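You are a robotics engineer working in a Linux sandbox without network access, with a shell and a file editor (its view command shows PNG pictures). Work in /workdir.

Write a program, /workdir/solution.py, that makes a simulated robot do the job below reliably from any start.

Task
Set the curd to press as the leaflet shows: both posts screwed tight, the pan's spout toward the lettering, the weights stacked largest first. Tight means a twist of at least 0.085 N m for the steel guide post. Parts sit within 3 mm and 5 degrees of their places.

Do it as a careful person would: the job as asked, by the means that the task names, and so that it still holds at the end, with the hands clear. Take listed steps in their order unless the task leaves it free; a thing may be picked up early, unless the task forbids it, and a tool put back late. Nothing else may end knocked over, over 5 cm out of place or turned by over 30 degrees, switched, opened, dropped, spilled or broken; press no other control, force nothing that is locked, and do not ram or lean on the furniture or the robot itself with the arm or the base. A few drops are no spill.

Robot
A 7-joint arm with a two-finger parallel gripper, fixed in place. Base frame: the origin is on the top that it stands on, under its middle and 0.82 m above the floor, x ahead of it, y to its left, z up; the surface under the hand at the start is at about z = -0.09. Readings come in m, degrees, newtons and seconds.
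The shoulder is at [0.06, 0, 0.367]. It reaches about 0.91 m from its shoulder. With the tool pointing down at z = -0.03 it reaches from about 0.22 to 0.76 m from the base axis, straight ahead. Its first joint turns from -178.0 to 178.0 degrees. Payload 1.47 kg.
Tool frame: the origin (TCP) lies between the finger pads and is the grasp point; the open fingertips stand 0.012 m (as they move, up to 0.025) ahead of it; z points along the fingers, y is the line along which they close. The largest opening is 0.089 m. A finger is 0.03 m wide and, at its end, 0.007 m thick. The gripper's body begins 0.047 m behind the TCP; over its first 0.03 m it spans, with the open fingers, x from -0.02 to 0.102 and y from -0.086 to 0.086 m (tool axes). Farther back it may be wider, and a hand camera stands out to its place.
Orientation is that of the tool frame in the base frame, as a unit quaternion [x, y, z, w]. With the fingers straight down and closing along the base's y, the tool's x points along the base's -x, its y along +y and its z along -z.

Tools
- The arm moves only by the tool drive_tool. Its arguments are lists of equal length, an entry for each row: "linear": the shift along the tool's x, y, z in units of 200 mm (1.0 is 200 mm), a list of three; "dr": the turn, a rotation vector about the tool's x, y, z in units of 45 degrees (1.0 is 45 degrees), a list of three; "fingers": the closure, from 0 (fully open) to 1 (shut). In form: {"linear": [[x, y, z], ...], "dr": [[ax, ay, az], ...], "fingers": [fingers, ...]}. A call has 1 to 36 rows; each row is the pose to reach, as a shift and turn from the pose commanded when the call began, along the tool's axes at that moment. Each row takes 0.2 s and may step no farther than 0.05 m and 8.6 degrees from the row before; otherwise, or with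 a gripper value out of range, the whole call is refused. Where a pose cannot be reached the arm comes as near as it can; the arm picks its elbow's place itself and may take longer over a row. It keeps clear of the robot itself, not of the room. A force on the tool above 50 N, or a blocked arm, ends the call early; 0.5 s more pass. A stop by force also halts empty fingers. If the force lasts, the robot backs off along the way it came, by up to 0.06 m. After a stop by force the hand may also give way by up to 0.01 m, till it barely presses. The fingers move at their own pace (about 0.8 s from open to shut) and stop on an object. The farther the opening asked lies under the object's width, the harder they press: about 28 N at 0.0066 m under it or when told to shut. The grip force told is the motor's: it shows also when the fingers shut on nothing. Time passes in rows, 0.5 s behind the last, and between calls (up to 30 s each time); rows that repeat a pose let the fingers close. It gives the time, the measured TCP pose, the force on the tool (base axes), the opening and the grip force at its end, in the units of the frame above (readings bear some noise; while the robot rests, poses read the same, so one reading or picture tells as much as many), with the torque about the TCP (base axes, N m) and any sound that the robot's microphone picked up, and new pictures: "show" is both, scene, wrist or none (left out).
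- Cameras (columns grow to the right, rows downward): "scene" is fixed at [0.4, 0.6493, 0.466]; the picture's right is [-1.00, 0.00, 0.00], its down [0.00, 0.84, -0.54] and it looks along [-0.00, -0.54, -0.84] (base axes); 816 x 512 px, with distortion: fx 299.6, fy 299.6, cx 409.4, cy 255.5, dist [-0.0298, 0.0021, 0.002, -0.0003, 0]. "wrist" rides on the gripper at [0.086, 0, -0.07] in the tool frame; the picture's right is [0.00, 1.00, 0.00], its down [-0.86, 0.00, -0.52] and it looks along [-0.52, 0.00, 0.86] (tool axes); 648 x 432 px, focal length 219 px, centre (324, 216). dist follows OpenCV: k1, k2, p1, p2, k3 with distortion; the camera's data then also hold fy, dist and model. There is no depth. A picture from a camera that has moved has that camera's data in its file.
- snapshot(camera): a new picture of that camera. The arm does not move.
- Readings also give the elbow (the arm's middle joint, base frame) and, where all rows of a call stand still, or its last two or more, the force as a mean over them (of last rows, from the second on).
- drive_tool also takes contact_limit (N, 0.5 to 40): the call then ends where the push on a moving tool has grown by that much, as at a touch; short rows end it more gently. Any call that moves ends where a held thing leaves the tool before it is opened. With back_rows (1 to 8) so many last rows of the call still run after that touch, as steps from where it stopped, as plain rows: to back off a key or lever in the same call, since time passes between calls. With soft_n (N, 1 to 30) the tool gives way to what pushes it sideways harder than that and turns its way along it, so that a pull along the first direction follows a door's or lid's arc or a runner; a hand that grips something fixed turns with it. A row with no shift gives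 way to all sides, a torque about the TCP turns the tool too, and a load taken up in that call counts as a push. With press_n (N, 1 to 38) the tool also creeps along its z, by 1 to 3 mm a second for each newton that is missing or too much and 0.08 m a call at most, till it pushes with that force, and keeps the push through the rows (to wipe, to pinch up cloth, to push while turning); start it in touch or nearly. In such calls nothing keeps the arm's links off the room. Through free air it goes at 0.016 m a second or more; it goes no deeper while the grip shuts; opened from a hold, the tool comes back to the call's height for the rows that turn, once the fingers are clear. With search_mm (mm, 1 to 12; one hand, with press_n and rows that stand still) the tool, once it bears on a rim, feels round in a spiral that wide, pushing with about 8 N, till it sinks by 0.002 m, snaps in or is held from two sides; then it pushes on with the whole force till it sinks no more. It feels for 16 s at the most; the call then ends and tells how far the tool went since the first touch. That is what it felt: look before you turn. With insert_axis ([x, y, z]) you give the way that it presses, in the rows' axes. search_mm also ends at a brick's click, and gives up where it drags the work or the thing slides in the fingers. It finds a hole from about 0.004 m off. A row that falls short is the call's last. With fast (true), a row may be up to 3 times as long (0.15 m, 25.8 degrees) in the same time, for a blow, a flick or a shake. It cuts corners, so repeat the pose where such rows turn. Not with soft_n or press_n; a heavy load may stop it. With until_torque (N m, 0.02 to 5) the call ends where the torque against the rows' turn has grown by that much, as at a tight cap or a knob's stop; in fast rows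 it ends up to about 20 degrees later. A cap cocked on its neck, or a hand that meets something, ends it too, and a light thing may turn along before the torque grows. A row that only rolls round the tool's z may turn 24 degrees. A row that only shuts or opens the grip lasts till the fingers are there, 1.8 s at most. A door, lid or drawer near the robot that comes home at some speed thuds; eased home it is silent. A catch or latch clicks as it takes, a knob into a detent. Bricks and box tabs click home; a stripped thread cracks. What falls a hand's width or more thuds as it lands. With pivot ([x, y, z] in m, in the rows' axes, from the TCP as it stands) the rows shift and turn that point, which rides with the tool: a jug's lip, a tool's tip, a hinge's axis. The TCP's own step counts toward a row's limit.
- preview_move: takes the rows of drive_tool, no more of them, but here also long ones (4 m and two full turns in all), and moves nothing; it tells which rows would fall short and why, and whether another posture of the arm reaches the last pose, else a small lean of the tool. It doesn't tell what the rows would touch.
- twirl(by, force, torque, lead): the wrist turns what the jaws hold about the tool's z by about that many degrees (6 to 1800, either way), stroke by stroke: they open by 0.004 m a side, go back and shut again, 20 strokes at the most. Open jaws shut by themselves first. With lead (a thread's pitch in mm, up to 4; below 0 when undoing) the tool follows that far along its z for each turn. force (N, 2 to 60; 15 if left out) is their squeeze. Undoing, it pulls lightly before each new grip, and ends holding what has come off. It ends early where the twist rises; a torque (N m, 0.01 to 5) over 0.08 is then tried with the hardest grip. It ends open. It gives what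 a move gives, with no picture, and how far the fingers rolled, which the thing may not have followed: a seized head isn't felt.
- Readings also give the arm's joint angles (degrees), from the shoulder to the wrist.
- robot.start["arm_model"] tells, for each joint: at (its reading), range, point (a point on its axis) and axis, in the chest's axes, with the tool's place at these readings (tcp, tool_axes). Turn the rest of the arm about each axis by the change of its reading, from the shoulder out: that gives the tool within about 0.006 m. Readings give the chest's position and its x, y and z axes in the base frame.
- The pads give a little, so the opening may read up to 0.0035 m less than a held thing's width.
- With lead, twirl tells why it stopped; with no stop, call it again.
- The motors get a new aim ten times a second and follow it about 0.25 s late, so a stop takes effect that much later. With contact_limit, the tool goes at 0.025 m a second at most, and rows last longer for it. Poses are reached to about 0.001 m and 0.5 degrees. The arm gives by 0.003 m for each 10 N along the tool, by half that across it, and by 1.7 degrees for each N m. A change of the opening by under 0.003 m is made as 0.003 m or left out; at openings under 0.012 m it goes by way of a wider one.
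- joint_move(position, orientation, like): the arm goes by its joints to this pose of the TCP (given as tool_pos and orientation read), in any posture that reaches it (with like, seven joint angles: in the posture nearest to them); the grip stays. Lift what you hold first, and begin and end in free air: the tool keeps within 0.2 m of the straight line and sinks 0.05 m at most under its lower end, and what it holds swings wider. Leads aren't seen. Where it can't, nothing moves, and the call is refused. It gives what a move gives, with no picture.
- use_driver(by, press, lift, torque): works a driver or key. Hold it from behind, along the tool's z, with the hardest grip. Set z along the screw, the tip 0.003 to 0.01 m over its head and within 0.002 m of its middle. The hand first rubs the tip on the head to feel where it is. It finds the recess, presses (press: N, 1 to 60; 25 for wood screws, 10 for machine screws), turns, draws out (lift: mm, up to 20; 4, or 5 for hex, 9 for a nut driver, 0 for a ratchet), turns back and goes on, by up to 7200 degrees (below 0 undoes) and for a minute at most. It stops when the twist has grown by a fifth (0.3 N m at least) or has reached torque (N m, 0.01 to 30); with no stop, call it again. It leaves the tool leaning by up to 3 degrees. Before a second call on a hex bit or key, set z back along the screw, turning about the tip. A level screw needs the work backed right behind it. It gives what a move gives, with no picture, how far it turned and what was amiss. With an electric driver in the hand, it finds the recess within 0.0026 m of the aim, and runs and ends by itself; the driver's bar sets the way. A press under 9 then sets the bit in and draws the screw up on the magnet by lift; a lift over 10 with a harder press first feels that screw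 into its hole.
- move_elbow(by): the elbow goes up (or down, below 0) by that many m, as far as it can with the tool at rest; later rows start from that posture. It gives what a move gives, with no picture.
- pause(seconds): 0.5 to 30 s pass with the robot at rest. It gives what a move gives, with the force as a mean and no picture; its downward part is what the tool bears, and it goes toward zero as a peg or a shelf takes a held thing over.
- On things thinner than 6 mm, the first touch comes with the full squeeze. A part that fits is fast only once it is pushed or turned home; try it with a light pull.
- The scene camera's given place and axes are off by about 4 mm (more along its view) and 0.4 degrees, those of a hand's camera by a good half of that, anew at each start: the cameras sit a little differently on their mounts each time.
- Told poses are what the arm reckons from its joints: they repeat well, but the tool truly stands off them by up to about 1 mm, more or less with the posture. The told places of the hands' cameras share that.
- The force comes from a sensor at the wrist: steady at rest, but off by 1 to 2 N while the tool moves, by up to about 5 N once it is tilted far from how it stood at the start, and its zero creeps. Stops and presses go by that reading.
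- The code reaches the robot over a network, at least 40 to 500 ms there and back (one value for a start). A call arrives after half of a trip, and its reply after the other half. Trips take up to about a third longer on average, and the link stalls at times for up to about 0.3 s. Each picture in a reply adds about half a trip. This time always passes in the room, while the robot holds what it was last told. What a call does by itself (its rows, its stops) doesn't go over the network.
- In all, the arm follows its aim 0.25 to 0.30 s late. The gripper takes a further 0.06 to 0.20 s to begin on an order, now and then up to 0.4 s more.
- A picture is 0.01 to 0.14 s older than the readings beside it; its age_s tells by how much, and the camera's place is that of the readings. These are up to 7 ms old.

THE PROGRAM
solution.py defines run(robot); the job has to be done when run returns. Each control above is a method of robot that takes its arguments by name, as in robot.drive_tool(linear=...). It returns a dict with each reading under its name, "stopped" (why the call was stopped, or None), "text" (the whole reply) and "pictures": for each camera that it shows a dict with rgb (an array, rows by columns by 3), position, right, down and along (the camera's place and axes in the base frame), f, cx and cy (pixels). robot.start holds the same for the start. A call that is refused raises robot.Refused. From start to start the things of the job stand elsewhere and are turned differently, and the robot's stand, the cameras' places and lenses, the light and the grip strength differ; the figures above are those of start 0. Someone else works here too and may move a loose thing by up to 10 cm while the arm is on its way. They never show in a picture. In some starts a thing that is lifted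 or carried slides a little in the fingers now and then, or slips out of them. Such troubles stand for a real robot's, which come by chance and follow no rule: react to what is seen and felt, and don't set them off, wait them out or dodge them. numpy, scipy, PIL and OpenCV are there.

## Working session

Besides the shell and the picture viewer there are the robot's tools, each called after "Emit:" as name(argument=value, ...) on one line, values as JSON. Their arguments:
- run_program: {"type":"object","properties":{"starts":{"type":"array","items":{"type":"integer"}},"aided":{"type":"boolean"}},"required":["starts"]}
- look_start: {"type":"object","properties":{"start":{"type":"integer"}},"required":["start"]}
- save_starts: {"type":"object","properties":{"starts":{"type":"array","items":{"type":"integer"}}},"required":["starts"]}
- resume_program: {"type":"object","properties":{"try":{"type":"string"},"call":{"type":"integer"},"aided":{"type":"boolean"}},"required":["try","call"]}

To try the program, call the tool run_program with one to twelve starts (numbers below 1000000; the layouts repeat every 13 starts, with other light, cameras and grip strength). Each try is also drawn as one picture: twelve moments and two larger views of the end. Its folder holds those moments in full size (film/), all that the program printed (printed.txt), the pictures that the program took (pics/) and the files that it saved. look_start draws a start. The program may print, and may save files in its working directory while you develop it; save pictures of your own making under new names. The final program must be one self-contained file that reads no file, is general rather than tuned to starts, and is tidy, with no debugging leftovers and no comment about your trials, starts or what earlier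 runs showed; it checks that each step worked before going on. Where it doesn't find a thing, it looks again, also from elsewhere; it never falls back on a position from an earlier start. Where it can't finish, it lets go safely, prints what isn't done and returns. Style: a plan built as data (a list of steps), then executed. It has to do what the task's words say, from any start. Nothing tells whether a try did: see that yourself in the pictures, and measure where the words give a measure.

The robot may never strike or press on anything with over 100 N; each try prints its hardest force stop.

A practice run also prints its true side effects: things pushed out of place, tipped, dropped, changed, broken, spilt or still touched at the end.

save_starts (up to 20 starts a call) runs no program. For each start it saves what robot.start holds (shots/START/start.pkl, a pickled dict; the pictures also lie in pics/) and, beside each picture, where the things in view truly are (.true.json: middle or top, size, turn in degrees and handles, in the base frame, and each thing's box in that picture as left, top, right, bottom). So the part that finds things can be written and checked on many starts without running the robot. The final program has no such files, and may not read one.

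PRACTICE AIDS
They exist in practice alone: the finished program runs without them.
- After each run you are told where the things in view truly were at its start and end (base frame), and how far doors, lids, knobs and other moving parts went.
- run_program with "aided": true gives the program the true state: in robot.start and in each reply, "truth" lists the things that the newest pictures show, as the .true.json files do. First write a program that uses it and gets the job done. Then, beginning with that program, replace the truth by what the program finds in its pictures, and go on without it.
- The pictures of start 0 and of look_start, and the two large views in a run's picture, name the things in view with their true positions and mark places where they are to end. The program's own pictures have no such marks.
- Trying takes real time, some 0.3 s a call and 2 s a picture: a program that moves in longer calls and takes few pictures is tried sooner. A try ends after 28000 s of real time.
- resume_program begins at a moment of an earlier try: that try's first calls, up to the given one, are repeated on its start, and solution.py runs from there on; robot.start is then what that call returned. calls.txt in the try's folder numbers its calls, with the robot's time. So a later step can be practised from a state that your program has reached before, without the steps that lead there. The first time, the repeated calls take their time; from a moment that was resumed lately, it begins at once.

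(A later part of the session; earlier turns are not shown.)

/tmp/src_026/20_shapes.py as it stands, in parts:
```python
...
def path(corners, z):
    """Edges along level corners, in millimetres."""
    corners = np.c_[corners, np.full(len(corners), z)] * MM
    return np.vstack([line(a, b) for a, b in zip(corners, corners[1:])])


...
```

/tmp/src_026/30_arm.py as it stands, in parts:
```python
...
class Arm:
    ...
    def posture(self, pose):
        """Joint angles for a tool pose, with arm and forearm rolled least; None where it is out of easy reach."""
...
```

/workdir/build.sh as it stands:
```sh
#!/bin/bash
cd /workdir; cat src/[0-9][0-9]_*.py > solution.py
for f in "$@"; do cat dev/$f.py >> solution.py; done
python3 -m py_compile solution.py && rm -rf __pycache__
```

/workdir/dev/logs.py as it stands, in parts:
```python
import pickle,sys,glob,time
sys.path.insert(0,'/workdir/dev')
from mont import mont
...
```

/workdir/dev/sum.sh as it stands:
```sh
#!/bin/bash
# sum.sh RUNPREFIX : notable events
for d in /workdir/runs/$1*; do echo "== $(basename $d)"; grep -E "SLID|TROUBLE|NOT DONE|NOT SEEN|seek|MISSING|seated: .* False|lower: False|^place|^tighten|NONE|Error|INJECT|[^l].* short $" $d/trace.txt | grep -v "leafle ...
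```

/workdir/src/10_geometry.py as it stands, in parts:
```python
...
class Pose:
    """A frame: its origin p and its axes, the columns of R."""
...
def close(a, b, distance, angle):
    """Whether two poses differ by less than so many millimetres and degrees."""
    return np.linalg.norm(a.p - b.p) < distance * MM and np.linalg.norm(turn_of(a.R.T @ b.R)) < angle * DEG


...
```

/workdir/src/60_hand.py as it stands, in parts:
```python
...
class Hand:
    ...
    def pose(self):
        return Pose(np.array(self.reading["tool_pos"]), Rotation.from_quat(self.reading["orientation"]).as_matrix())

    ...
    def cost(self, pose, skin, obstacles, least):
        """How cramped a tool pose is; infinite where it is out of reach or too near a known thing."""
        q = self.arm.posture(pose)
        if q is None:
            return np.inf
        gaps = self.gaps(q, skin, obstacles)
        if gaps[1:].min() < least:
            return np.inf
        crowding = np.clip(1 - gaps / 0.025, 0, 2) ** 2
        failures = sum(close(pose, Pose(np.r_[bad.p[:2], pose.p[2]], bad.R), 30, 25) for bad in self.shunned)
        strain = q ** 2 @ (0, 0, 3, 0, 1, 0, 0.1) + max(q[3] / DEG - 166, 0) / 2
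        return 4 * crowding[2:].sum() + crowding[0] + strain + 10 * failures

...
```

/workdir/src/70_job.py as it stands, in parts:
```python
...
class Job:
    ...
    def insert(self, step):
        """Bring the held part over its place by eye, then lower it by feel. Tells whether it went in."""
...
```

Emit:
run_program(starts=[142,143,144,145,146,147,148,149,150,151,152,153])

```text
start 142: the program ran to its end; ended at 827 s after 362 calls; force stops 0; side effects: none; picture: runs/028_start142/film.png
truly, at the start (base frame, m): cheese press base middle [0.476, -0.026, 0.02], turned 145.0 degrees; blue whey pan middle [0.211, 0.028, 0.011], turned 144.0 degrees; wrapped curd middle [0.389, -0.343, 0.026], turned -173.0 degrees; perforated cheese hoop middle [0.238, -0.208, 0.035], turned -169.0 degrees; wooden follower middle [0.43, -0.17, 0.028], turned -71.0 degrees; pressing bar middle [0.345, 0.207, 0.05], turned -121.0 degrees; large iron weight middle [0.506, -0.402, 0.014], turned 36.0 degrees; medium iron weight middle [0.575, -0.166, 0.011], turned -118.0 degrees; small iron weight middle [0.262, 0.285, 0.011], turned 8.0 degrees; steel guide post middle [0.677, -0.205, 0.088], turned -27.0 degrees; steel guide post middle [0.731, -0.232, 0.088], turned -27.0 degrees; leaflet middle [0.641, 0.102, 0.133], turned -45.0 degrees; drilled post rest middle [0.704, -0.219, 0.018], turned -27.0 degrees; curd stand middle [0.413, -0.309, 0.003], turned -56.0 degrees
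truly, at the end (base frame, m): cheese press base middle [0.476, -0.026, 0.02], turned 145.0 degrees; blue whey pan middle [0.484, -0.016, 0.032], turned 145.0 degrees; perforated cheese hoop middle [0.477, -0.026, 0.06], turned -129.0 degrees; wooden follower middle [0.478, -0.027, 0.098], turned -31.0 degrees; pressing bar middle [0.477, -0.026, 0.176], turned -35.0 degrees; large iron weight middle [0.477, -0.026, 0.156], turned 46.0 degrees; medium iron weight middle [0.477, -0.027, 0.181], turned -90.0 degrees; small iron weight middle [0.477, -0.027, 0.204], turned 4.0 degrees; steel guide post middle [0.407, 0.023, 0.107], turned 1.0 degrees; steel guide post middle [0.546, -0.075, 0.107], turned -13.0 degrees; leaflet middle [0.641, 0.102, 0.133], turned -45.0 degrees; drilled post rest middle [0.704, -0.218, 0.018], turned -27.0 degrees; curd stand middle [0.413, -0.308, 0.003], turned -56.0 degrees
place small weight: it slipped out of the fingers

start 143: the program ran to its end; ended at 779 s after 340 calls; force stops 0; side effects: none; picture: runs/028_start143/film.png
truly, at the start (base frame, m): cheese press base middle [0.492, 0.345, -0.07], turned 141.0 degrees; blue whey pan middle [0.73, 0.282, -0.079], turned 132.0 degrees; wrapped curd middle [0.333, 0.538, -0.07], turned -81.0 degrees; perforated cheese hoop middle [0.701, 0.425, -0.055], turned 120.0 degrees; wooden follower middle [0.555, 0.5, -0.062], turned -96.0 degrees; pressing bar middle [0.625, 0.116, -0.04], turned 136.0 degrees; large iron weight middle [0.296, 0.433, -0.076], turned -76.0 degrees; medium iron weight middle [0.338, 0.683, -0.079], turned 136.0 degrees; small iron weight middle [0.707, 0.136, -0.079], turned -29.0 degrees; steel guide post middle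 [0.188, 0.462, -0.002], turned 119.0 degrees; steel guide post middle [0.159, 0.514, -0.002], turned 119.0 degrees; leaflet middle [0.338, 0.162, 0.043], turned 133.0 degrees; drilled post rest middle [0.174, 0.488, -0.072], turned 119.0 degrees; curd stand middle [0.416, 0.536, -0.087], turned 135.0 degrees
truly, at the end (base frame, m): cheese press base middle [0.492, 0.344, -0.07], turned 141.0 degrees; blue whey pan middle [0.5, 0.354, -0.058], turned 141.0 degrees; perforated cheese hoop middle [0.492, 0.344, -0.03], turned 170.0 degrees; wooden follower middle [0.493, 0.344, 0.008], turned 180.0 degrees; pressing bar middle [0.492, 0.343, 0.086], turned 141.0 degrees; large iron weight middle [0.491, 0.343, 0.066], turned -89.0 degrees; medium iron weight middle [0.491, 0.343, 0.091], turned 100.0 degrees; small iron weight middle [0.491, 0.343, 0.114], turned -9.0 degrees; steel guide post middle [0.557, 0.29, 0.017], turned 67.0 degrees; steel guide post middle [0.426, 0.398, 0.017], turned 102.0 degrees; leaflet middle [0.338, 0.162, 0.043], turned 133.0 degrees; curd stand middle [0.416, 0.536, -0.087], turned 135.0 degrees
place large weight: it slipped out of the fingers

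start 144: the program ran to its end; ended at 748 s after 312 calls; force stops 0; side effects: none; picture: runs/028_start144/film.png
truly, at the start (base frame, m): cheese press base middle [0.524, 0.174, -0.07], turned 136.0 degrees; blue whey pan middle [0.771, 0.25, -0.079], turned 148.0 degrees; wrapped curd middle [0.48, 0.483, -0.07], turned -45.0 degrees; perforated cheese hoop middle [0.701, 0.374, -0.055], turned 77.0 degrees; wooden follower middle [0.708, 0.098, -0.062], turned 8.0 degrees; pressing bar middle [0.721, -0.059, -0.04], turned 128.0 degrees; large iron weight middle [0.208, 0.256, -0.076], turned 16.0 degrees; medium iron weight middle [0.426, 0.567, -0.079], turned -163.0 degrees; small iron weight middle [0.631, 0.27, -0.079], turned -115.0 degrees; steel guide post middle [0.341, 0.375, -0.002], turned 125.0 degrees; steel guide post middle [0.306, 0.424, -0.002], turned 125.0 degrees; leaflet middle [0.371, 0.031, 0.043], turned 137.0 degrees; curd stand middle [0.486, 0.395, -0.087], turned 135.0 degrees; drilled post rest middle [0.324, 0.399, -0.072], turned 125.0 degrees
truly, at the end (base frame, m): cheese press base middle [0.524, 0.174, -0.07], turned 136.0 degrees; blue whey pan middle [0.533, 0.183, -0.058], turned 136.0 degrees; perforated cheese hoop middle [0.524, 0.173, -0.03], turned 34.0 degrees; wooden follower middle [0.524, 0.173, 0.008], turned -6.0 degrees; pressing bar middle [0.524, 0.174, 0.086], turned 136.0 degrees; large iron weight middle [0.524, 0.174, 0.066], turned -58.0 degrees; medium iron weight middle [0.523, 0.174, 0.091], turned -132.0 degrees; small iron weight middle [0.523, 0.174, 0.114], turned -110.0 degrees; steel guide post middle [0.585, 0.115, 0.017], turned 54.0 degrees; steel guide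 post middle [0.462, 0.232, 0.017], turned 105.0 degrees; leaflet middle [0.371, 0.031, 0.043], turned 137.0 degrees; curd stand middle [0.486, 0.395, -0.087], turned 135.0 degrees; drilled post rest middle [0.323, 0.399, -0.072], turned 125.0 degrees

start 145: the program ran to its end; ended at 843 s after 361 calls; force stops 0; side effects: none; picture: runs/028_start145/film.png
truly, at the start (base frame, m): cheese press base middle [0.524, 0.24, -0.07], turned 142.0 degrees; blue whey pan middle [0.753, 0.35, -0.079], turned -136.0 degrees; wrapped curd middle [0.487, 0.45, -0.066], turned 50.0 degrees; perforated cheese hoop middle [0.585, 0.383, -0.055], turned 129.0 degrees; wooden follower middle [0.681, 0.139, -0.062], turned 17.0 degrees; pressing bar middle [0.601, -0.052, -0.04], turned 46.0 degrees; large iron weight middle [0.36, 0.338, -0.076], turned -69.0 degrees; medium iron weight middle [0.298, 0.476, -0.079], turned 7.0 degrees; small iron weight middle [0.743, 0.025, -0.079], turned -3.0 degrees; steel guide post middle [0.23, 0.313, -0.002], turned 147.0 degrees; steel guide post middle [0.179, 0.346, -0.002], turned 147.0 degrees; drilled post rest middle [0.204, 0.329, -0.072], turned 147.0 degrees; curd stand middle [0.431, 0.448, -0.087], turned 103.0 degrees
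truly, at the end (base frame, m): cheese press base middle [0.524, 0.239, -0.07], turned 142.0 degrees; blue whey pan middle [0.532, 0.249, -0.058], turned 142.0 degrees; perforated cheese hoop middle [0.524, 0.238, -0.03], turned 91.0 degrees; wooden follower middle [0.524, 0.239, 0.008], turned 9.0 degrees; pressing bar middle [0.524, 0.239, 0.086], turned 142.0 degrees; large iron weight middle [0.524, 0.239, 0.066], turned -62.0 degrees; medium iron weight middle [0.523, 0.239, 0.091], turned -31.0 degrees; small iron weight middle [0.525, 0.239, 0.114], turned 18.0 degrees; steel guide post middle [0.591, 0.186, 0.017], turned 174.0 degrees; steel guide post middle [0.457, 0.291, 0.017], turned 126.0 degrees; leaflet middle [0.342, 0.06, 0.043], turned 135.0 degrees; curd stand middle [0.431, 0.448, -0.087], turned 103.0 degrees; drilled post rest middle [0.204, 0.329, -0.072], turned 147.0 degrees
place bar: it slipped out of the fingers

start 146: the program ran to its end; ended at 783 s after 329 calls; force stops 0; side effects: none; picture: runs/028_start146/film.png
truly, at the start (base frame, m): cheese press base middle [0.553, -0.208, -0.07], turned 97.0 degrees; blue whey pan middle [0.701, -0.472, -0.079], turned 51.0 degrees; wrapped curd middle [0.465, 0.08, -0.07], turned 89.0 degrees; perforated cheese hoop middle [0.709, -0.267, -0.055], turned -22.0 degrees; wooden follower middle [0.741, -0.144, -0.062], turned 88.0 degrees; pressing bar middle [0.474, -0.474, -0.04], turned -98.0 degrees; large iron weight middle [0.545, -0.007, -0.076], turned -65.0 degrees; medium iron weight middle [0.816, 0.004, -0.079], turned 38.0 degrees; small iron weight middle [0.575, -0.474, -0.079], turned -106.0 degrees; steel guide post middle [0.546, 0.09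, -0.002], turned 62.0 degrees; steel guide post middle [0.574, 0.143, -0.002], turned 62.0 degrees; leaflet middle [0.318, -0.197, 0.043], turned 92.0 degrees; sock middle [0.019, -0.377, 0.005], its own corners (two of the hem, then the upper outer ends) [[0.173, -0.494, 0.007], [0.079, -0.309, 0.002], [-0.168, -0.308, 0.003], [-0.161, -0.388, 0.003]], the middle of its top edge [0.069, -0.393, 0.002], 100% lying open; leaflet middle [0.3, -0.75, 0.043], turned 90.0 degrees
truly, at the end (base frame, m): cheese press base middle [0.553, -0.208, -0.07], turned 97.0 degrees; blue whey pan middle [0.566, -0.207, -0.058], turned 97.0 degrees; perforated cheese hoop middle [0.553, -0.208, -0.03], turned -59.0 degrees; wooden follower middle [0.553, -0.207, 0.008], turned 57.0 degrees; pressing bar middle [0.553, -0.208, 0.086], turned -83.0 degrees; large iron weight middle [0.553, -0.208, 0.066], turned -132.0 degrees; medium iron weight middle [0.553, -0.208, 0.091], turned 16.0 degrees; small iron weight middle [0.553, -0.208, 0.114], turned -84.0 degrees; steel guide post middle [0.564, -0.292, 0.017], turned 9.0 degrees; steel guide post middle [0.542, -0.124, 0.017], turned 41.0 degrees; leaflet middle [0.318, -0.197, 0.043], turned 92.0 degrees; curd stand middle [0.673, -0.015, -0.087], turned 90.0 degrees; drilled post rest middle [0.56, 0.116, -0.072], turned 62.0 degrees
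place pan: it is not where it was

start 147: the program ran to its end; ended at 744 s after 312 calls; force stops 0; side effects: none; picture: runs/028_start147/film.png
truly, at the start (base frame, m): cheese press base middle [0.479, 0.267, -0.07], turned 135.0 degrees; blue whey pan middle [0.664, 0.193, -0.079], turned 131.0 degrees; wrapped curd middle [0.541, 0.44, -0.07], turned 23.0 degrees; perforated cheese hoop middle [0.646, 0.38, -0.055], turned 118.0 degrees; wooden follower middle [0.733, 0.323, -0.062], turned -80.0 degrees; pressing bar middle [0.638, 0.052, -0.04], turned -47.0 degrees; large iron weight middle [0.493, 0.566, -0.076], turned 18.0 degrees; medium iron weight middle [0.322, 0.375, -0.079], turned -53.0 degrees; small iron weight middle [0.76, 0.092, -0.079], turned 39.0 degrees; steel guide post middle [0.255, 0.426, -0.002], turned 158.0 degrees; steel guide post middle [0.2, 0.449, -0.002], turned 158.0 degrees; drilled post rest middle [0.227, 0.438, -0.072], turned 158.0 degrees; leaflet middle [0.398, 0.051, 0.043], turned 127.0 degrees; curd stand middle [0.416, 0.465, -0.087], turned 135.0 degrees
truly, at the end (base frame, m): cheese press base middle [0.479, 0.267, -0.07], turned 135.0 degrees; blue whey pan middle [0.489, 0.276, -0.058], turned 135.0 degrees; perforated cheese hoop middle [0.478, 0.266, -0.03], turned 73.0 degrees; wooden follower middle [0.478, 0.267, 0.008], turned -125.0 degrees; pressing bar middle [0.479, 0.267, 0.086], turned -45.0 degrees; large iron weight middle [0.48, 0.267, 0.066], turned -27.0 degrees; medium iron weight middle [0.479, 0.267, 0.091], turned -158.0 degrees; small iron weight middle [0.479, 0.266, 0.114], turned 69.0 degrees; steel guide post middle [0.539, 0.206, 0.017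], turned -180.0 degrees; steel guide post middle [0.419, 0.327, 0.017], turned 134.0 degrees; leaflet middle [0.398, 0.051, 0.043], turned 127.0 degrees; curd stand middle [0.416, 0.465, -0.087], turned 135.0 degrees; drilled post rest middle [0.227, 0.437, -0.072], turned 158.0 degrees

start 148: the program ran to its end; ended at 833 s after 360 calls; force stops 0; side effects: none; picture: runs/028_start148/film.png
truly, at the start (base frame, m): cheese press base middle [0.465, 0.242, -0.07], turned 131.0 degrees; blue whey pan middle [0.789, 0.222, -0.079], turned 36.0 degrees; wrapped curd middle [0.413, 0.597, -0.07], turned -99.0 degrees; perforated cheese hoop middle [0.603, 0.385, -0.055], turned 122.0 degrees; wooden follower middle [0.533, 0.443, -0.062], turned -153.0 degrees; pressing bar middle [0.623, 0.063, -0.04], turned 133.0 degrees; large iron weight middle [0.329, 0.411, -0.076], turned 21.0 degrees; medium iron weight middle [0.234, 0.467, -0.079], turned 119.0 degrees; small iron weight middle [0.624, 0.164, -0.079], turned 131.0 degrees; steel guide post middle [0.161, 0.357, -0.002], turned 107.0 degrees; steel guide post middle [0.144, 0.414, -0.002], turned 107.0 degrees; drilled post rest middle [0.153, 0.385, -0.072], turned 107.0 degrees
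truly, at the end (base frame, m): cheese press base middle [0.465, 0.241, -0.07], turned 131.0 degrees; blue whey pan middle [0.475, 0.249, -0.058], turned 131.0 degrees; perforated cheese hoop middle [0.465, 0.241, -0.03], turned 73.0 degrees; wooden follower middle [0.465, 0.241, 0.008], turned 165.0 degrees; pressing bar middle [0.465, 0.241, 0.086], turned 131.0 degrees; large iron weight middle [0.465, 0.24, 0.066], turned -92.0 degrees; medium iron weight middle [0.465, 0.241, 0.091], turned 80.0 degrees; small iron weight middle [0.465, 0.24, 0.114], turned -143.0 degrees; steel guide post middle [0.521, 0.177, 0.017], turned 58.0 degrees; steel guide post middle [0.409, 0.305, 0.017], turned 82.0 degrees; leaflet middle [0.351, 0.09, 0.043], turned 135.0 degrees; curd stand middle [0.429, 0.475, -0.087], turned 135.0 degrees
place pan: it slipped out of the fingers
place large weight: it slipped out of the fingers

start 149: the program ran to its end; ended at 800 s after 311 calls; force stops 0; side effects: none; picture: runs/028_start149/film.png
truly, at the start (base frame, m): cheese press base middle [0.499, -0.022, 0.02], turned 136.0 degrees; blue whey pan middle [0.337, -0.196, 0.011], turned 55.0 degrees; wrapped curd middle [0.599, -0.375, 0.02], turned 96.0 degrees; perforated cheese hoop middle [0.225, -0.024, 0.035], turned 145.0 degrees; wooden follower middle [0.435, -0.35, 0.028], turned -77.0 degrees; pressing bar middle [0.301, 0.173, 0.05], turned -50.0 degrees; large iron weight middle [0.64, -0.13, 0.014], turned -54.0 degrees; medium iron weight middle [0.379, -0.072, 0.011], turned 34.0 degrees; small iron weight middle [0.242, 0.1, 0.011], turned -91.0 degrees; steel guide post middle [0.754, -0.149, 0.088], turned -77.0 degrees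; steel guide post middle [0.768, -0.208, 0.088], turned -77.0 degrees; leaflet middle [0.621, 0.128, 0.133], turned -45.0 degrees; curd stand middle [0.504, -0.253, 0.003], turned -45.0 degrees; drilled post rest middle [0.761, -0.179, 0.018], turned -77.0 degrees
truly, at the end (base frame, m): cheese press base middle [0.499, -0.021, 0.02], turned 136.0 degrees; blue whey pan middle [0.508, -0.013, 0.032], turned 136.0 degrees; perforated cheese hoop middle [0.499, -0.021, 0.06], turned 146.0 degrees; wooden follower middle [0.499, -0.022, 0.098], turned -31.0 degrees; pressing bar middle [0.5, -0.021, 0.176], turned -44.0 degrees; large iron weight middle [0.5, -0.022, 0.156], turned -23.0 degrees; medium iron weight middle [0.499, -0.022, 0.181], turned 152.0 degrees; small iron weight middle [0.501, -0.022, 0.204], turned -118.0 degrees; steel guide post middle [0.438, 0.038, 0.107], turned -54.0 degrees; steel guide post middle [0.56, -0.081, 0.107], turned -61.0 degrees; leaflet middle [0.621, 0.128, 0.133], turned -45.0 degrees; curd stand middle [0.504, -0.253, 0.003], turned -45.0 degrees; drilled post rest middle [0.761, -0.179, 0.018], turned -76.0 degrees

start 150: the program ran to its end; ended at 808 s after 319 calls; force stops 0; side effects: none; picture: runs/028_start150/film.png
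truly, at the start (base frame, m): cheese press base middle [0.468, 0.303, -0.07], turned 134.0 degrees; blue whey pan middle [0.674, 0.199, -0.079], turned -51.0 degrees; wrapped curd middle [0.412, 0.574, -0.064], turned 163.0 degrees; perforated cheese hoop middle [0.725, 0.366, -0.055], turned -155.0 degrees; wooden follower middle [0.555, 0.543, -0.062], turned -122.0 degrees; pressing bar middle [0.763, 0.132, -0.04], turned -125.0 degrees; large iron weight middle [0.152, 0.461, -0.076], turned -1.0 degrees; medium iron weight middle [0.226, 0.603, -0.079], turned -50.0 degrees; small iron weight middle [0.632, 0.315, -0.079], turned -7.0 degrees; steel guide post middle [0.295, 0.46, -0.002], turned 137.0 degrees; steel guide post middle [0.251, 0.501, -0.002], turned 137.0 degrees; leaflet middle [0.326, 0.182, 0.043], turned 134.0 degrees; leaflet middle [0.671, -0.248, 0.043], turned 135.0 degrees
truly, at the end (base frame, m): cheese press base middle [0.468, 0.304, -0.07], turned 133.0 degrees; blue whey pan middle [0.478, 0.312, -0.058], turned 133.0 degrees; perforated cheese hoop middle [0.469, 0.304, -0.03], turned 83.0 degrees; wooden follower middle [0.468, 0.304, 0.008], turned 177.0 degrees; pressing bar middle [0.468, 0.304, 0.086], turned -47.0 degrees; large iron weight middle [0.469, 0.304, 0.066], turned -62.0 degrees; medium iron weight middle [0.469, 0.303, 0.091], turned -157.0 degrees; small iron weight middle [0.469, 0.304, 0.114], turned -9.0 degrees; steel guide post middle [0.527, 0.242, 0.017], turned 64.0 degrees; steel guide post middle [0.41, 0.365, 0.017], turned 106.0 degrees; leaflet middle [0.326, 0.182, 0.043], turned 134.0 degrees; drilled post rest middle [0.273, 0.48, -0.072], turned 138.0 degrees; curd stand middle [0.452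, 0.587, -0.087], turned 129.0 degrees

start 151: the program ran to its end; ended at 987 s after 436 calls; force stops 0; side effects: none; picture: runs/028_start151/film.png
truly, at the start (base frame, m): cheese press base middle [0.564, -0.07, -0.07], turned 85.0 degrees; blue whey pan middle [0.576, -0.351, -0.079], turned -14.0 degrees; wrapped curd middle [0.628, 0.253, -0.07], turned -125.0 degrees; perforated cheese hoop middle [0.803, -0.09, -0.055], turned 113.0 degrees; wooden follower middle [0.751, 0.003, -0.062], turned -134.0 degrees; pressing bar middle [0.444, -0.315, -0.04], turned -75.0 degrees; large iron weight middle [0.313, 0.256, -0.076], turned 79.0 degrees; medium iron weight middle [0.457, 0.115, -0.079], turned 111.0 degrees; small iron weight middle [0.754, -0.369, -0.079], turned -57.0 degrees; steel guide post middle [0.497, 0.2, -0.002], turned 93.0 degrees; steel guide post middle [0.493, 0.26, -0.002], turned 93.0 degrees; leaflet middle [0.279, -0.016, 0.043], turned 91.0 degrees; drilled post rest middle [0.495, 0.23, -0.072], turned 93.0 degrees; curd stand middle [0.623, 0.135, -0.087], turned 90.0 degrees
truly, at the end (base frame, m): cheese press base middle [0.564, -0.071, -0.07], turned 85.0 degrees; blue whey pan middle [0.577, -0.072, -0.058], turned 85.0 degrees; perforated cheese hoop middle [0.564, -0.07, -0.03], turned 153.0 degrees; wooden follower middle [0.564, -0.07, 0.008], turned 176.0 degrees; pressing bar middle [0.564, -0.07, 0.086], turned -95.0 degrees; large iron weight middle [0.565, -0.07, 0.066], turned 6.0 degrees; medium iron weight middle [0.564, -0.07, 0.091], turned 46.0 degrees; small iron weight middle [0.554, -0.46, -0.069], turned -109.0 degrees; steel guide post middle [0.556, -0.155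, 0.017], turned 21.0 degrees; steel guide post middle [0.572, 0.014, 0.017], turned 59.0 degrees; purple cell plug middle [0.613, -0.53, -0.078], turned 90.0 degrees; hive roof middle [0.46, -0.61, -0.055], turned 90.0 degrees; cork bung middle [0.673, -0.53, -0.078], turned 90.0 degrees; orange entrance slide middle [0.661, -0.62, -0.032], turned 90.0 degrees; slotted door rest middle [0.648, -0.62, -0.074], turned -180.0 degrees; green feeder middle [0.633, -0.71, -0.038], turned 90.0 degrees
place pan: it is not where it was
place small weight: it slipped out of the fingers
place small weight: it slipped out of the fingers
place small weight: the fingers did not get round it
place small weight: the fingers did not get round it
place small weight: the fingers did not get round it
place small weight: the fingers did not get round it
place small weight: the fingers did not get round it
place small weight: the fingers did not get round it
place small weight: the fingers did not get round it
place small weight: the fingers did not get round it
Not done: place small weight

start 152: the program ran to its end; ended at 776 s after 346 calls; force stops 0; side effects: none; picture: runs/028_start152/film.png
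truly, at the start (base frame, m): cheese press base middle [0.487, 0.322, -0.07], turned 148.0 degrees; blue whey pan middle [0.658, 0.208, -0.079], turned 142.0 degrees; wrapped curd middle [0.445, 0.605, -0.07], turned -7.0 degrees; perforated cheese hoop middle [0.656, 0.378, -0.055], turned 149.0 degrees; wooden follower middle [0.604, 0.459, -0.062], turned -122.0 degrees; pressing bar middle [0.631, 0.065, -0.04], turned 135.0 degrees; large iron weight middle [0.318, 0.407, -0.076], turned 128.0 degrees; medium iron weight middle [0.129, 0.419, -0.079], turned 125.0 degrees; small iron weight middle [0.72, 0.129, -0.079], turned 140.0 degrees; steel guide post middle [0.281, 0.542, -0.002], turned 136.0 degrees; steel guide post middle [0.238, 0.584, -0.002], turned 136.0 degrees; leaflet middle [0.299, 0.21, 0.043], turned 135.0 degrees; drilled post rest middle [0.26, 0.563, -0.072], turned 136.0 degrees; curd stand middle [0.38, 0.501, -0.087], turned 135.0 degrees
truly, at the end (base frame, m): cheese press base middle [0.487, 0.322, -0.07], turned 148.0 degrees; blue whey pan middle [0.495, 0.333, -0.058], turned 148.0 degrees; perforated cheese hoop middle [0.488, 0.322, -0.03], turned 120.0 degrees; wooden follower middle [0.487, 0.322, 0.008], turned -153.0 degrees; pressing bar middle [0.488, 0.322, 0.086], turned 148.0 degrees; large iron weight middle [0.488, 0.321, 0.066], turned 128.0 degrees; medium iron weight middle [0.488, 0.322, 0.091], turned 63.0 degrees; small iron weight middle [0.488, 0.321, 0.114], turned 174.0 degrees; steel guide post middle [0.559, 0.277, 0.017], turned 59.0 degrees; steel guide post middle [0.415, 0.367, 0.017], turned 102.0 degrees; leaflet middle [0.299, 0.21, 0.043], turned 135.0 degrees; curd stand middle [0.38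, 0.501, -0.087], turned 135.0 degrees; drilled post rest middle [0.26, 0.562, -0.072], turned 136.0 degrees

start 153: the program ran to its end; ended at 748 s after 321 calls; force stops 0; side effects: none; picture: runs/028_start153/film.png
truly, at the start (base frame, m): cheese press base middle [0.516, 0.288, -0.07], turned 134.0 degrees; blue whey pan middle [0.713, 0.185, -0.079], turned 106.0 degrees; wrapped curd middle [0.267, 0.562, -0.07], turned 39.0 degrees; perforated cheese hoop middle [0.671, 0.447, -0.055], turned -159.0 degrees; wooden follower middle [0.351, 0.373, -0.062], turned -118.0 degrees; pressing bar middle [0.643, 0.034, -0.04], turned 141.0 degrees; large iron weight middle [0.565, 0.494, -0.076], turned 46.0 degrees; medium iron weight middle [0.462, 0.605, -0.079], turned 117.0 degrees; small iron weight middle [0.746, 0.031, -0.079], turned -43.0 degrees; steel guide post middle [0.205, 0.4, -0.002], turned 166.0 degrees; steel guide post middle [0.147, 0.414, -0.002], turned 166.0 degrees; drilled post rest middle [0.176, 0.407, -0.072], turned 166.0 degrees; leaflet middle [0.298, 0.112, 0.043], turned 134.0 degrees; curd stand middle [0.416, 0.465, -0.087], turned 135.0 degrees
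truly, at the end (base frame, m): cheese press base middle [0.515, 0.287, -0.07], turned 134.0 degrees; blue whey pan middle [0.525, 0.296, -0.058], turned 134.0 degrees; perforated cheese hoop middle [0.515, 0.287, -0.03], turned 169.0 degrees; wooden follower middle [0.514, 0.287, 0.008], turned -164.0 degrees; pressing bar middle [0.515, 0.287, 0.086], turned 134.0 degrees; large iron weight middle [0.515, 0.287, 0.066], turned 14.0 degrees; medium iron weight middle [0.514, 0.287, 0.091], turned 86.0 degrees; small iron weight middle [0.515, 0.287, 0.114], turned 0.0 degrees; steel guide post middle [0.574, 0.226, 0.017], turned -178.0 degrees; steel guide post middle [0.456, 0.348, 0.017], turned 140.0 degrees; leaflet middle [0.298, 0.112, 0.043], turned 134.0 degrees; curd stand middle [0.416, 0.465, -0.087], turned 135.0 degrees
place curd: the fingers did not close on it
```

```bash
cd /workdir; cp solution.py dev/solution_028.py; ls runs/028_start151 runs/028_start151/film; ls runs/028_start151/pics | tail -40 | tr '\n' ' '; sed -n '340,440p' runs/028_start151/calls.txt | cut -c1-200 | head -70
```

```text
runs/028_start151:
calls.txt
film
film.png
pics
printed.txt
solution.py

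runs/028_start151/film:
00_0s.png
01_24s.png
02_53s.png
03_76s.png
04_159s.png
05_230s.png
06_352s.png
07_459s.png
08_573s.png
09_710s.png
10_833s.png
11_987s.png
405_wrist.json 405_wrist.png 407_wrist.json 407_wrist.png 409_wrist.json 409_wrist.png 414_wrist.json 414_wrist.png 420_wrist.json 420_wrist.png 422_wrist.json 422_wrist.png 427_wrist.json 427_wrist.png 429_wrist.json 429_wrist.png 434_wrist.json 434_wrist.png 436_wrist.json 436_wrist.png 442_wrist.json 442_wrist.png 444_wrist.json 444_wrist.png 449_wrist.json 449_wrist.png 451_wrist.json 451_wrist.png 456_wrist.json 456_wrist.png 458_wrist.json 458_wrist.png 463_wrist.json 463_wrist.png 465_wrist.json 465_wrist.png 471_wrist.json 471_wrist.png 473_wrist.json 473_wrist.png 340 793.9 s snapshot
341 795.4 s joint_move
342 795.5 s snapshot
343 797.5 s joint_move
344 797.6 s snapshot
345 799.9 s joint_move
346 800.0 s snapshot
347 809.3 s joint_move
348 809.4 s snapshot
349 814.6 s joint_move
350 814.7 s snapshot
351 824.3 s drive_tool
352 826.3 s joint_move
353 826.4 s snapshot
354 829.8 s drive_tool
355 829.9 s snapshot
356 832.7 s drive_tool
357 834.4 s drive_tool
358 836.5 s drive_tool
359 838.1 s pause
360 839.9 s drive_tool
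361 842.7 s drive_tool
362 844.3 s drive_tool
363 848.2 s joint_move
364 848.3 s snapshot
365 849.8 s joint_move
366 849.9 s snapshot
367 852.0 s joint_move
368 852.1 s snapshot
369 854.4 s joint_move
370 854.4 s snapshot
371 873.1 s joint_move
372 873.2 s snapshot
373 875.1 s drive_tool
374 879.4 s joint_move
375 883.0 s drive_tool
376 883.1 s snapshot
377 892.2 s drive_tool
378 893.9 s drive_tool
379 895.2 s joint_move
380 896.7 s joint_move
381 898.7 s drive_tool
382 898.8 s snapshot
383 902.2 s drive_tool
384 902.3 s snapshot
385 904.2 s drive_tool
386 907.0 s drive_tool
387 908.9 s drive_tool
388 909.9 s drive_tool
389 910.0 s snapshot
390 913.3 s drive_tool
391 913.4 s snapshot
392 915.2 s drive_tool
393 918.0 s drive_tool
394 920.0 s drive_tool
395 920.8 s drive_tool
396 920.9 s snapshot
397 924.3 s drive_tool
398 924.4 s snapshot
399 926.1 s drive_tool
400 929.0 s drive_tool
401 930.9 s drive_tool
402 931.7 s drive_tool
403 931.8 s snapshot
404 935.2 s drive_tool
405 935.3 s snapshot
406 937.2 s drive_tool
407 940.0 s drive_tool
408 942.0 s drive_tool
409 942.9 s drive_tool
```

View /workdir/runs/028_start151/film.png

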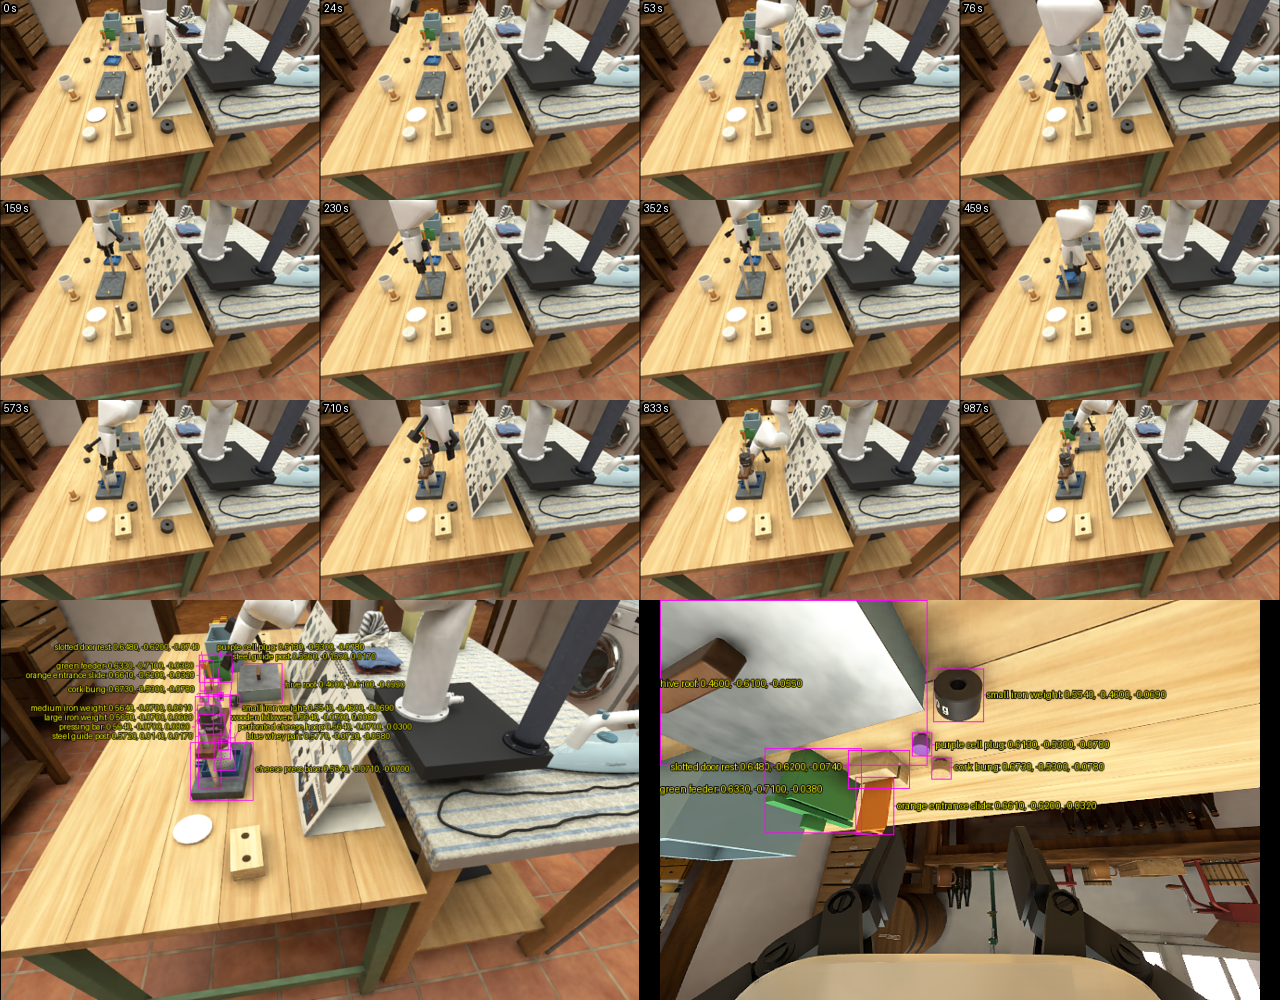

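```bash
cd /workdir && cat > /tmp/e.py <<'E'
import sys; sys.path.insert(0,'/workdir/dev'); from ed import sub
sub('60_hand.py','''        """How cramped a tool pose is; infinite where it is out of reach or too near a known thing."""
        q = self.arm.posture(pose)
        if q is None:
            return np.inf
''','''        """How cramped a tool pose is; infinite where it is out of reach, too near a known thing or has failed twice."""
        q = self.arm.posture(pose)
        failures = sum(close(pose, Pose(np.r_[bad.p[:2], pose.p[2]], bad.R), 30, 25) for bad in self.shunned)
        if q is None or failures > 1:
            return np.inf
''')
sub('60_hand.py','''        failures = sum(close(pose, Pose(np.r_[bad.p[:2], pose.p[2]], bad.R), 30, 25) for bad in self.shunned)
        strain''','''        strain''')
E
python3 /tmp/e.py; awk 'length>120{print FILENAME":"FNR": "$0}' src/*.py; ./build.sh trace
```

```text
(no output)
```

Emit:
run_program(starts=[151,153], aided=true)

```text
start 151: the program ran to its end; ended at 1472 s after 404 calls; force stops 5, the hardest at 65 N; side effects: cp hoop on the floor; picture: runs/029_start151/film.png
truly, at the start (base frame, m): cheese press base middle [0.564, -0.07, -0.07], turned 85.0 degrees; blue whey pan middle [0.576, -0.351, -0.079], turned -14.0 degrees; wrapped curd middle [0.628, 0.253, -0.07], turned -125.0 degrees; perforated cheese hoop middle [0.803, -0.09, -0.055], turned 113.0 degrees; wooden follower middle [0.751, 0.003, -0.062], turned -134.0 degrees; pressing bar middle [0.444, -0.315, -0.04], turned -75.0 degrees; large iron weight middle [0.313, 0.256, -0.076], turned 79.0 degrees; medium iron weight middle [0.457, 0.115, -0.079], turned 111.0 degrees; small iron weight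 middle [0.754, -0.369, -0.079], turned -57.0 degrees; steel guide post middle [0.497, 0.2, -0.002], turned 93.0 degrees; steel guide post middle [0.493, 0.26, -0.002], turned 93.0 degrees; leaflet middle [0.279, -0.016, 0.043], turned 91.0 degrees; drilled post rest middle [0.495, 0.23, -0.072], turned 93.0 degrees; curd stand middle [0.623, 0.135, -0.087], turned 90.0 degrees
truly, at the end (base frame, m): cheese press base middle [0.563, -0.07, -0.07], turned 85.0 degrees; blue whey pan middle [0.577, -0.071, -0.058], turned 85.0 degrees; wrapped curd middle [0.563, -0.07, -0.039], turned 170.0 degrees; wooden follower middle [0.751, 0.003, -0.062], turned -134.0 degrees; pressing bar middle [0.444, -0.315, -0.04], turned -75.0 degrees; large iron weight middle [0.313, 0.256, -0.076], turned 79.0 degrees; medium iron weight middle [0.457, 0.115, -0.079], turned 111.0 degrees; small iron weight middle [0.754, -0.369, -0.079], turned -57.0 degrees; steel guide post middle [0.556, -0.155, 0.017], turned 18.0 degrees; steel guide post middle [0.571, 0.014, 0.017], turned 60.0 degrees
Not done: place hoop, place follower, place bar, place large weight, place medium weight, place small weight

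start 153: the program ran to its end; ended at 737 s after 314 calls; force stops 0; side effects: none; picture: runs/029_start153/film.png
truly, at the start (base frame, m): cheese press base middle [0.516, 0.288, -0.07], turned 134.0 degrees; blue whey pan middle [0.713, 0.185, -0.079], turned 106.0 degrees; wrapped curd middle [0.267, 0.562, -0.07], turned 39.0 degrees; perforated cheese hoop middle [0.671, 0.447, -0.055], turned -159.0 degrees; wooden follower middle [0.351, 0.373, -0.062], turned -118.0 degrees; pressing bar middle [0.643, 0.034, -0.04], turned 141.0 degrees; large iron weight middle [0.565, 0.494, -0.076], turned 46.0 degrees; medium iron weight middle [0.462, 0.605, -0.079], turned 117.0 degrees; small iron weight middle [0.746, 0.031, -0.079], turned -43.0 degrees; steel guide post middle [0.205, 0.4, -0.002], turned 166.0 degrees; steel guide post middle [0.147, 0.414, -0.002], turned 166.0 degrees; drilled post rest middle [0.176, 0.407, -0.072], turned 166.0 degrees; leaflet middle [0.298, 0.112, 0.043], turned 134.0 degrees; curd stand middle [0.416, 0.465, -0.087], turned 135.0 degrees
truly, at the end (base frame, m): cheese press base middle [0.515, 0.288, -0.07], turned 134.0 degrees; blue whey pan middle [0.525, 0.296, -0.058], turned 134.0 degrees; perforated cheese hoop middle [0.515, 0.287, -0.03], turned 169.0 degrees; wooden follower middle [0.515, 0.287, 0.008], turned -164.0 degrees; pressing bar middle [0.516, 0.288, 0.086], turned 134.0 degrees; large iron weight middle [0.515, 0.287, 0.066], turned 15.0 degrees; medium iron weight middle [0.515, 0.288, 0.091], turned 89.0 degrees; small iron weight middle [0.516, 0.288, 0.114], turned 0.0 degrees; steel guide post middle [0.575, 0.227, 0.017], turned -180.0 degrees; steel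 guide post middle [0.456, 0.349, 0.017], turned 141.0 degrees; leaflet middle [0.298, 0.112, 0.043], turned 134.0 degrees; curd stand middle [0.416, 0.465, -0.087], turned 135.0 degrees
```

```bash
cd /workdir && dev/sum.sh 029_start151 170 60; grep -n "NOT OK" runs/029_start151/trace.txt | grep -v "lower\|twirl" | sed 's/  */ /g' | cut -c1-220 | head -20
```

```text
== 029_start151
 TROUBLE in joint_move insert/carry: it slipped out of the fingers
place hoop: it slipped out of the fingers
 attempt: place hoop try 1 NOT DONE t=481
 seek: hoop 4 views 0.17 at [564.2 -69.1 -64.6] leeway 0 err [ 132.2 -1128.1 759.4] lean 0.0/90
 seek: hoop 8 views 0.11 at [563.5 -68.8 -64.6] leeway 0 err [ 131.5 -1127.8 759.4] lean 0.0/90
 seek: hoop 12 views 0.21 at [ -17.6 -760.4 -89.5] leeway 6 err [ -449. -1821.5 734.4] lean 3.6/90
place hoop: it was not found again
 attempt: place hoop try 2 NOT DONE t=592
 seek: hoop 4 views 0.17 at [569. -69.2 -71.5] leeway 3 err [ 135.9 -1128.7 752.4] lean 1.9/90
 seek: hoop 8 views 0.10 at [563.5 -68.8 -64.6] leeway 0 err [ 131.5 -1127.8 759.4] lean 0.0/90
 seek: hoop 12 views 0.26 at [ -16.9 -761.7 -88.2] leeway 0 err [ -448.9 -1820.7 735.8] lean 0.1/90
 search: hoop MISSING
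place hoop: it is not where it was
 attempt: place hoop try 3 NOT DONE t=720
 seek: hoop 4 views 0.24 at [-118.4 -634.1 -32.2] leeway 6 err [ -585.4 -1693.8 756.8] lean 89.9/90
 seek: hoop 8 views 0.26 at [-472.9 -550.4 -36.2] leeway 6 err [ -939.9 -1609.5 753.8] lean 88.3/90
 seek: hoop 12 views 0.31 at [-474.3 -38.5 -38. ] leeway 6 err [ -941.2 -1098. 752.4] lean 87.7/90
 search: hoop MISSING
place hoop: it is not where it was
 attempt: place hoop try 4 NOT DONE t=862
 route: NONE margin 0.008
 seek: hoop 2 views 0.44 at [-472.9 13.8 -60.2] leeway 0 err [ -939.9 -1045.1 728.8] lean 90.0/90
 route: NONE margin 0.008
 seek: hoop 4 views 0.39 at [-471.1 -412.4 -29. ] leeway 6 err [ -938.1 -1471.4 759.6] lean 89.2/90
 route: NONE margin 0.008
 seek: hoop 6 views 0.36 at [-470.4 -412. -30.9] leeway 0 err [ -937.4 -1471.4 759. ] lean 88.5/90
place hoop: it was not found again
 attempt: place hoop try 5 NOT DONE t=957
 route: NONE margin 0.008
 seek: hoop 2 views 0.49 at [-471.1 -409.3 -25.9] leeway 0 err [ -938.1 -1468.9 763.5] lean 89.2/90
 search: hoop MISSING
place hoop: it is not where it was
 attempt: place hoop try 6 NOT DONE t=1001
 seek: hoop 4 views 0.39 at [-472.7 -456.5 -31. ] leeway 6 err [ -939.6 -1515.6 761. ] lean 85.0/90
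 route: NONE margin 0.008
 seek: hoop 6 views 0.35 at [-472.4 -456.3 -30.5] leeway 0 err [ -939.3 -1515.6 761.5] lean 85.2/90
 route: NONE margin 0.008
 seek: hoop 8 views 0.30 at [-472.7 -457. -31.6] leeway 6 err [ -939.6 -1516. 760.4] lean 85.0/90
place hoop: it was not found again
 attempt: place hoop try 7 NOT DONE t=1124
 seek: hoop 4 views 0.39 at [-473.5 -408.1 -33.9] leeway 6 err [ -940.4 -1467.3 758.1] lean 85.0/90
 route: NONE margin 0.008
 seek: hoop 6 views 0.40 at [-473.5 -408.3 -35.3] leeway 0 err [ -940.4 -1467.4 756.6] lean 85.3/90
 route: NONE margin 0.008
 seek: hoop 8 views 0.34 at [-473. -543.2 -36.2] leeway 6 err [ -939.9 -1602. 755.4] lean 85.7/90
place hoop: it was not found again
 attempt: place hoop try 8 NOT DONE t=1247
 seek: hoop 3 views 0.30 at [-482.9 -564.4 -58.5] leeway 0 err [ -949.9 -1623.6 730.5] lean 90.0/90
 route: NONE margin 0.008
 seek: hoop 5 views 0.28 at [-473.3 -543.3 -36.4] leeway 0 err [ -940.2 -1602.1 755.3] lean 85.7/90
 route: NONE margin 0.008
 seek: hoop 7 views 0.28 at [-473.3 -543.3 -36.4] leeway 0 err [ -940.2 -1602.1 755.3] lean 85.7/90
place hoop: it was not found again
 attempt: place hoop try 9 NOT DONE t=1339
 seek: hoop 4 views 0.39 at [-473.5 -408.6 -33.9] leeway 6 err [ -940.4 -1467.6 758.1] lean 85.1/90
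 route: NONE margin 0.008
 seek: hoop 6 views 0.34 at [-472.9 -543.4 -36.1] leeway 6 err [ -939.8 -1602.3 755.4] lean 85.8/90
 route: NONE margin 0.008
 seek: hoop 8 views 0.40 at [-473.2 -543.5 -37.8] leeway 0 err [ -940. -1602.4 754.5] lean 84.7/90
 search: hoop MISSING
495: 1238.8 joint close_view/views_from p [-246. -652.6 172.2] miss [ 191.6 -133.8 64.2] F [2.6, 1.5, 1.8] w 89.6 g 0.7 NOT OK the force on the tool passed its limit at 62 N (the readings are from 
497: 1239.9 joint close_view/views_from p [-246.9 -653.3 172.7] miss [ 162.4 -109.7 30.4] F [3.7, 2.6, 1.0] w 89.6 g 0.3 NOT OK the force on the tool passed its limit at 50 N (the readings are from 
499: 1242.1 joint close_view/views_from p [-228. -664.1 173.4] miss [ 223.2 -158. 65.4] F [0.8, -0.1, 0.0] w 89.2 g 0.5 NOT OK the force on the tool passed its limit at 61 N (the readings are from 
501: 1243.8 joint close_view/views_from p [-219.1 -674.9 169.2] miss [ 269.2 -152.1 88.6] F [-0.5, 1.0, 0.3] w 88.8 g 0.2 NOT OK the force on the tool passed its limit at 65 N (the readings are from 
510: 1249.1 joint overview/views_from p [-214.4 -672.1 221. ] miss [ 257. -439.6 -19.4] F [0.8, -0.6, -0.1] w 88.8 g 0.1 NOT OK the force on the tool passed its limit at 60 N (the readings are from 
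```

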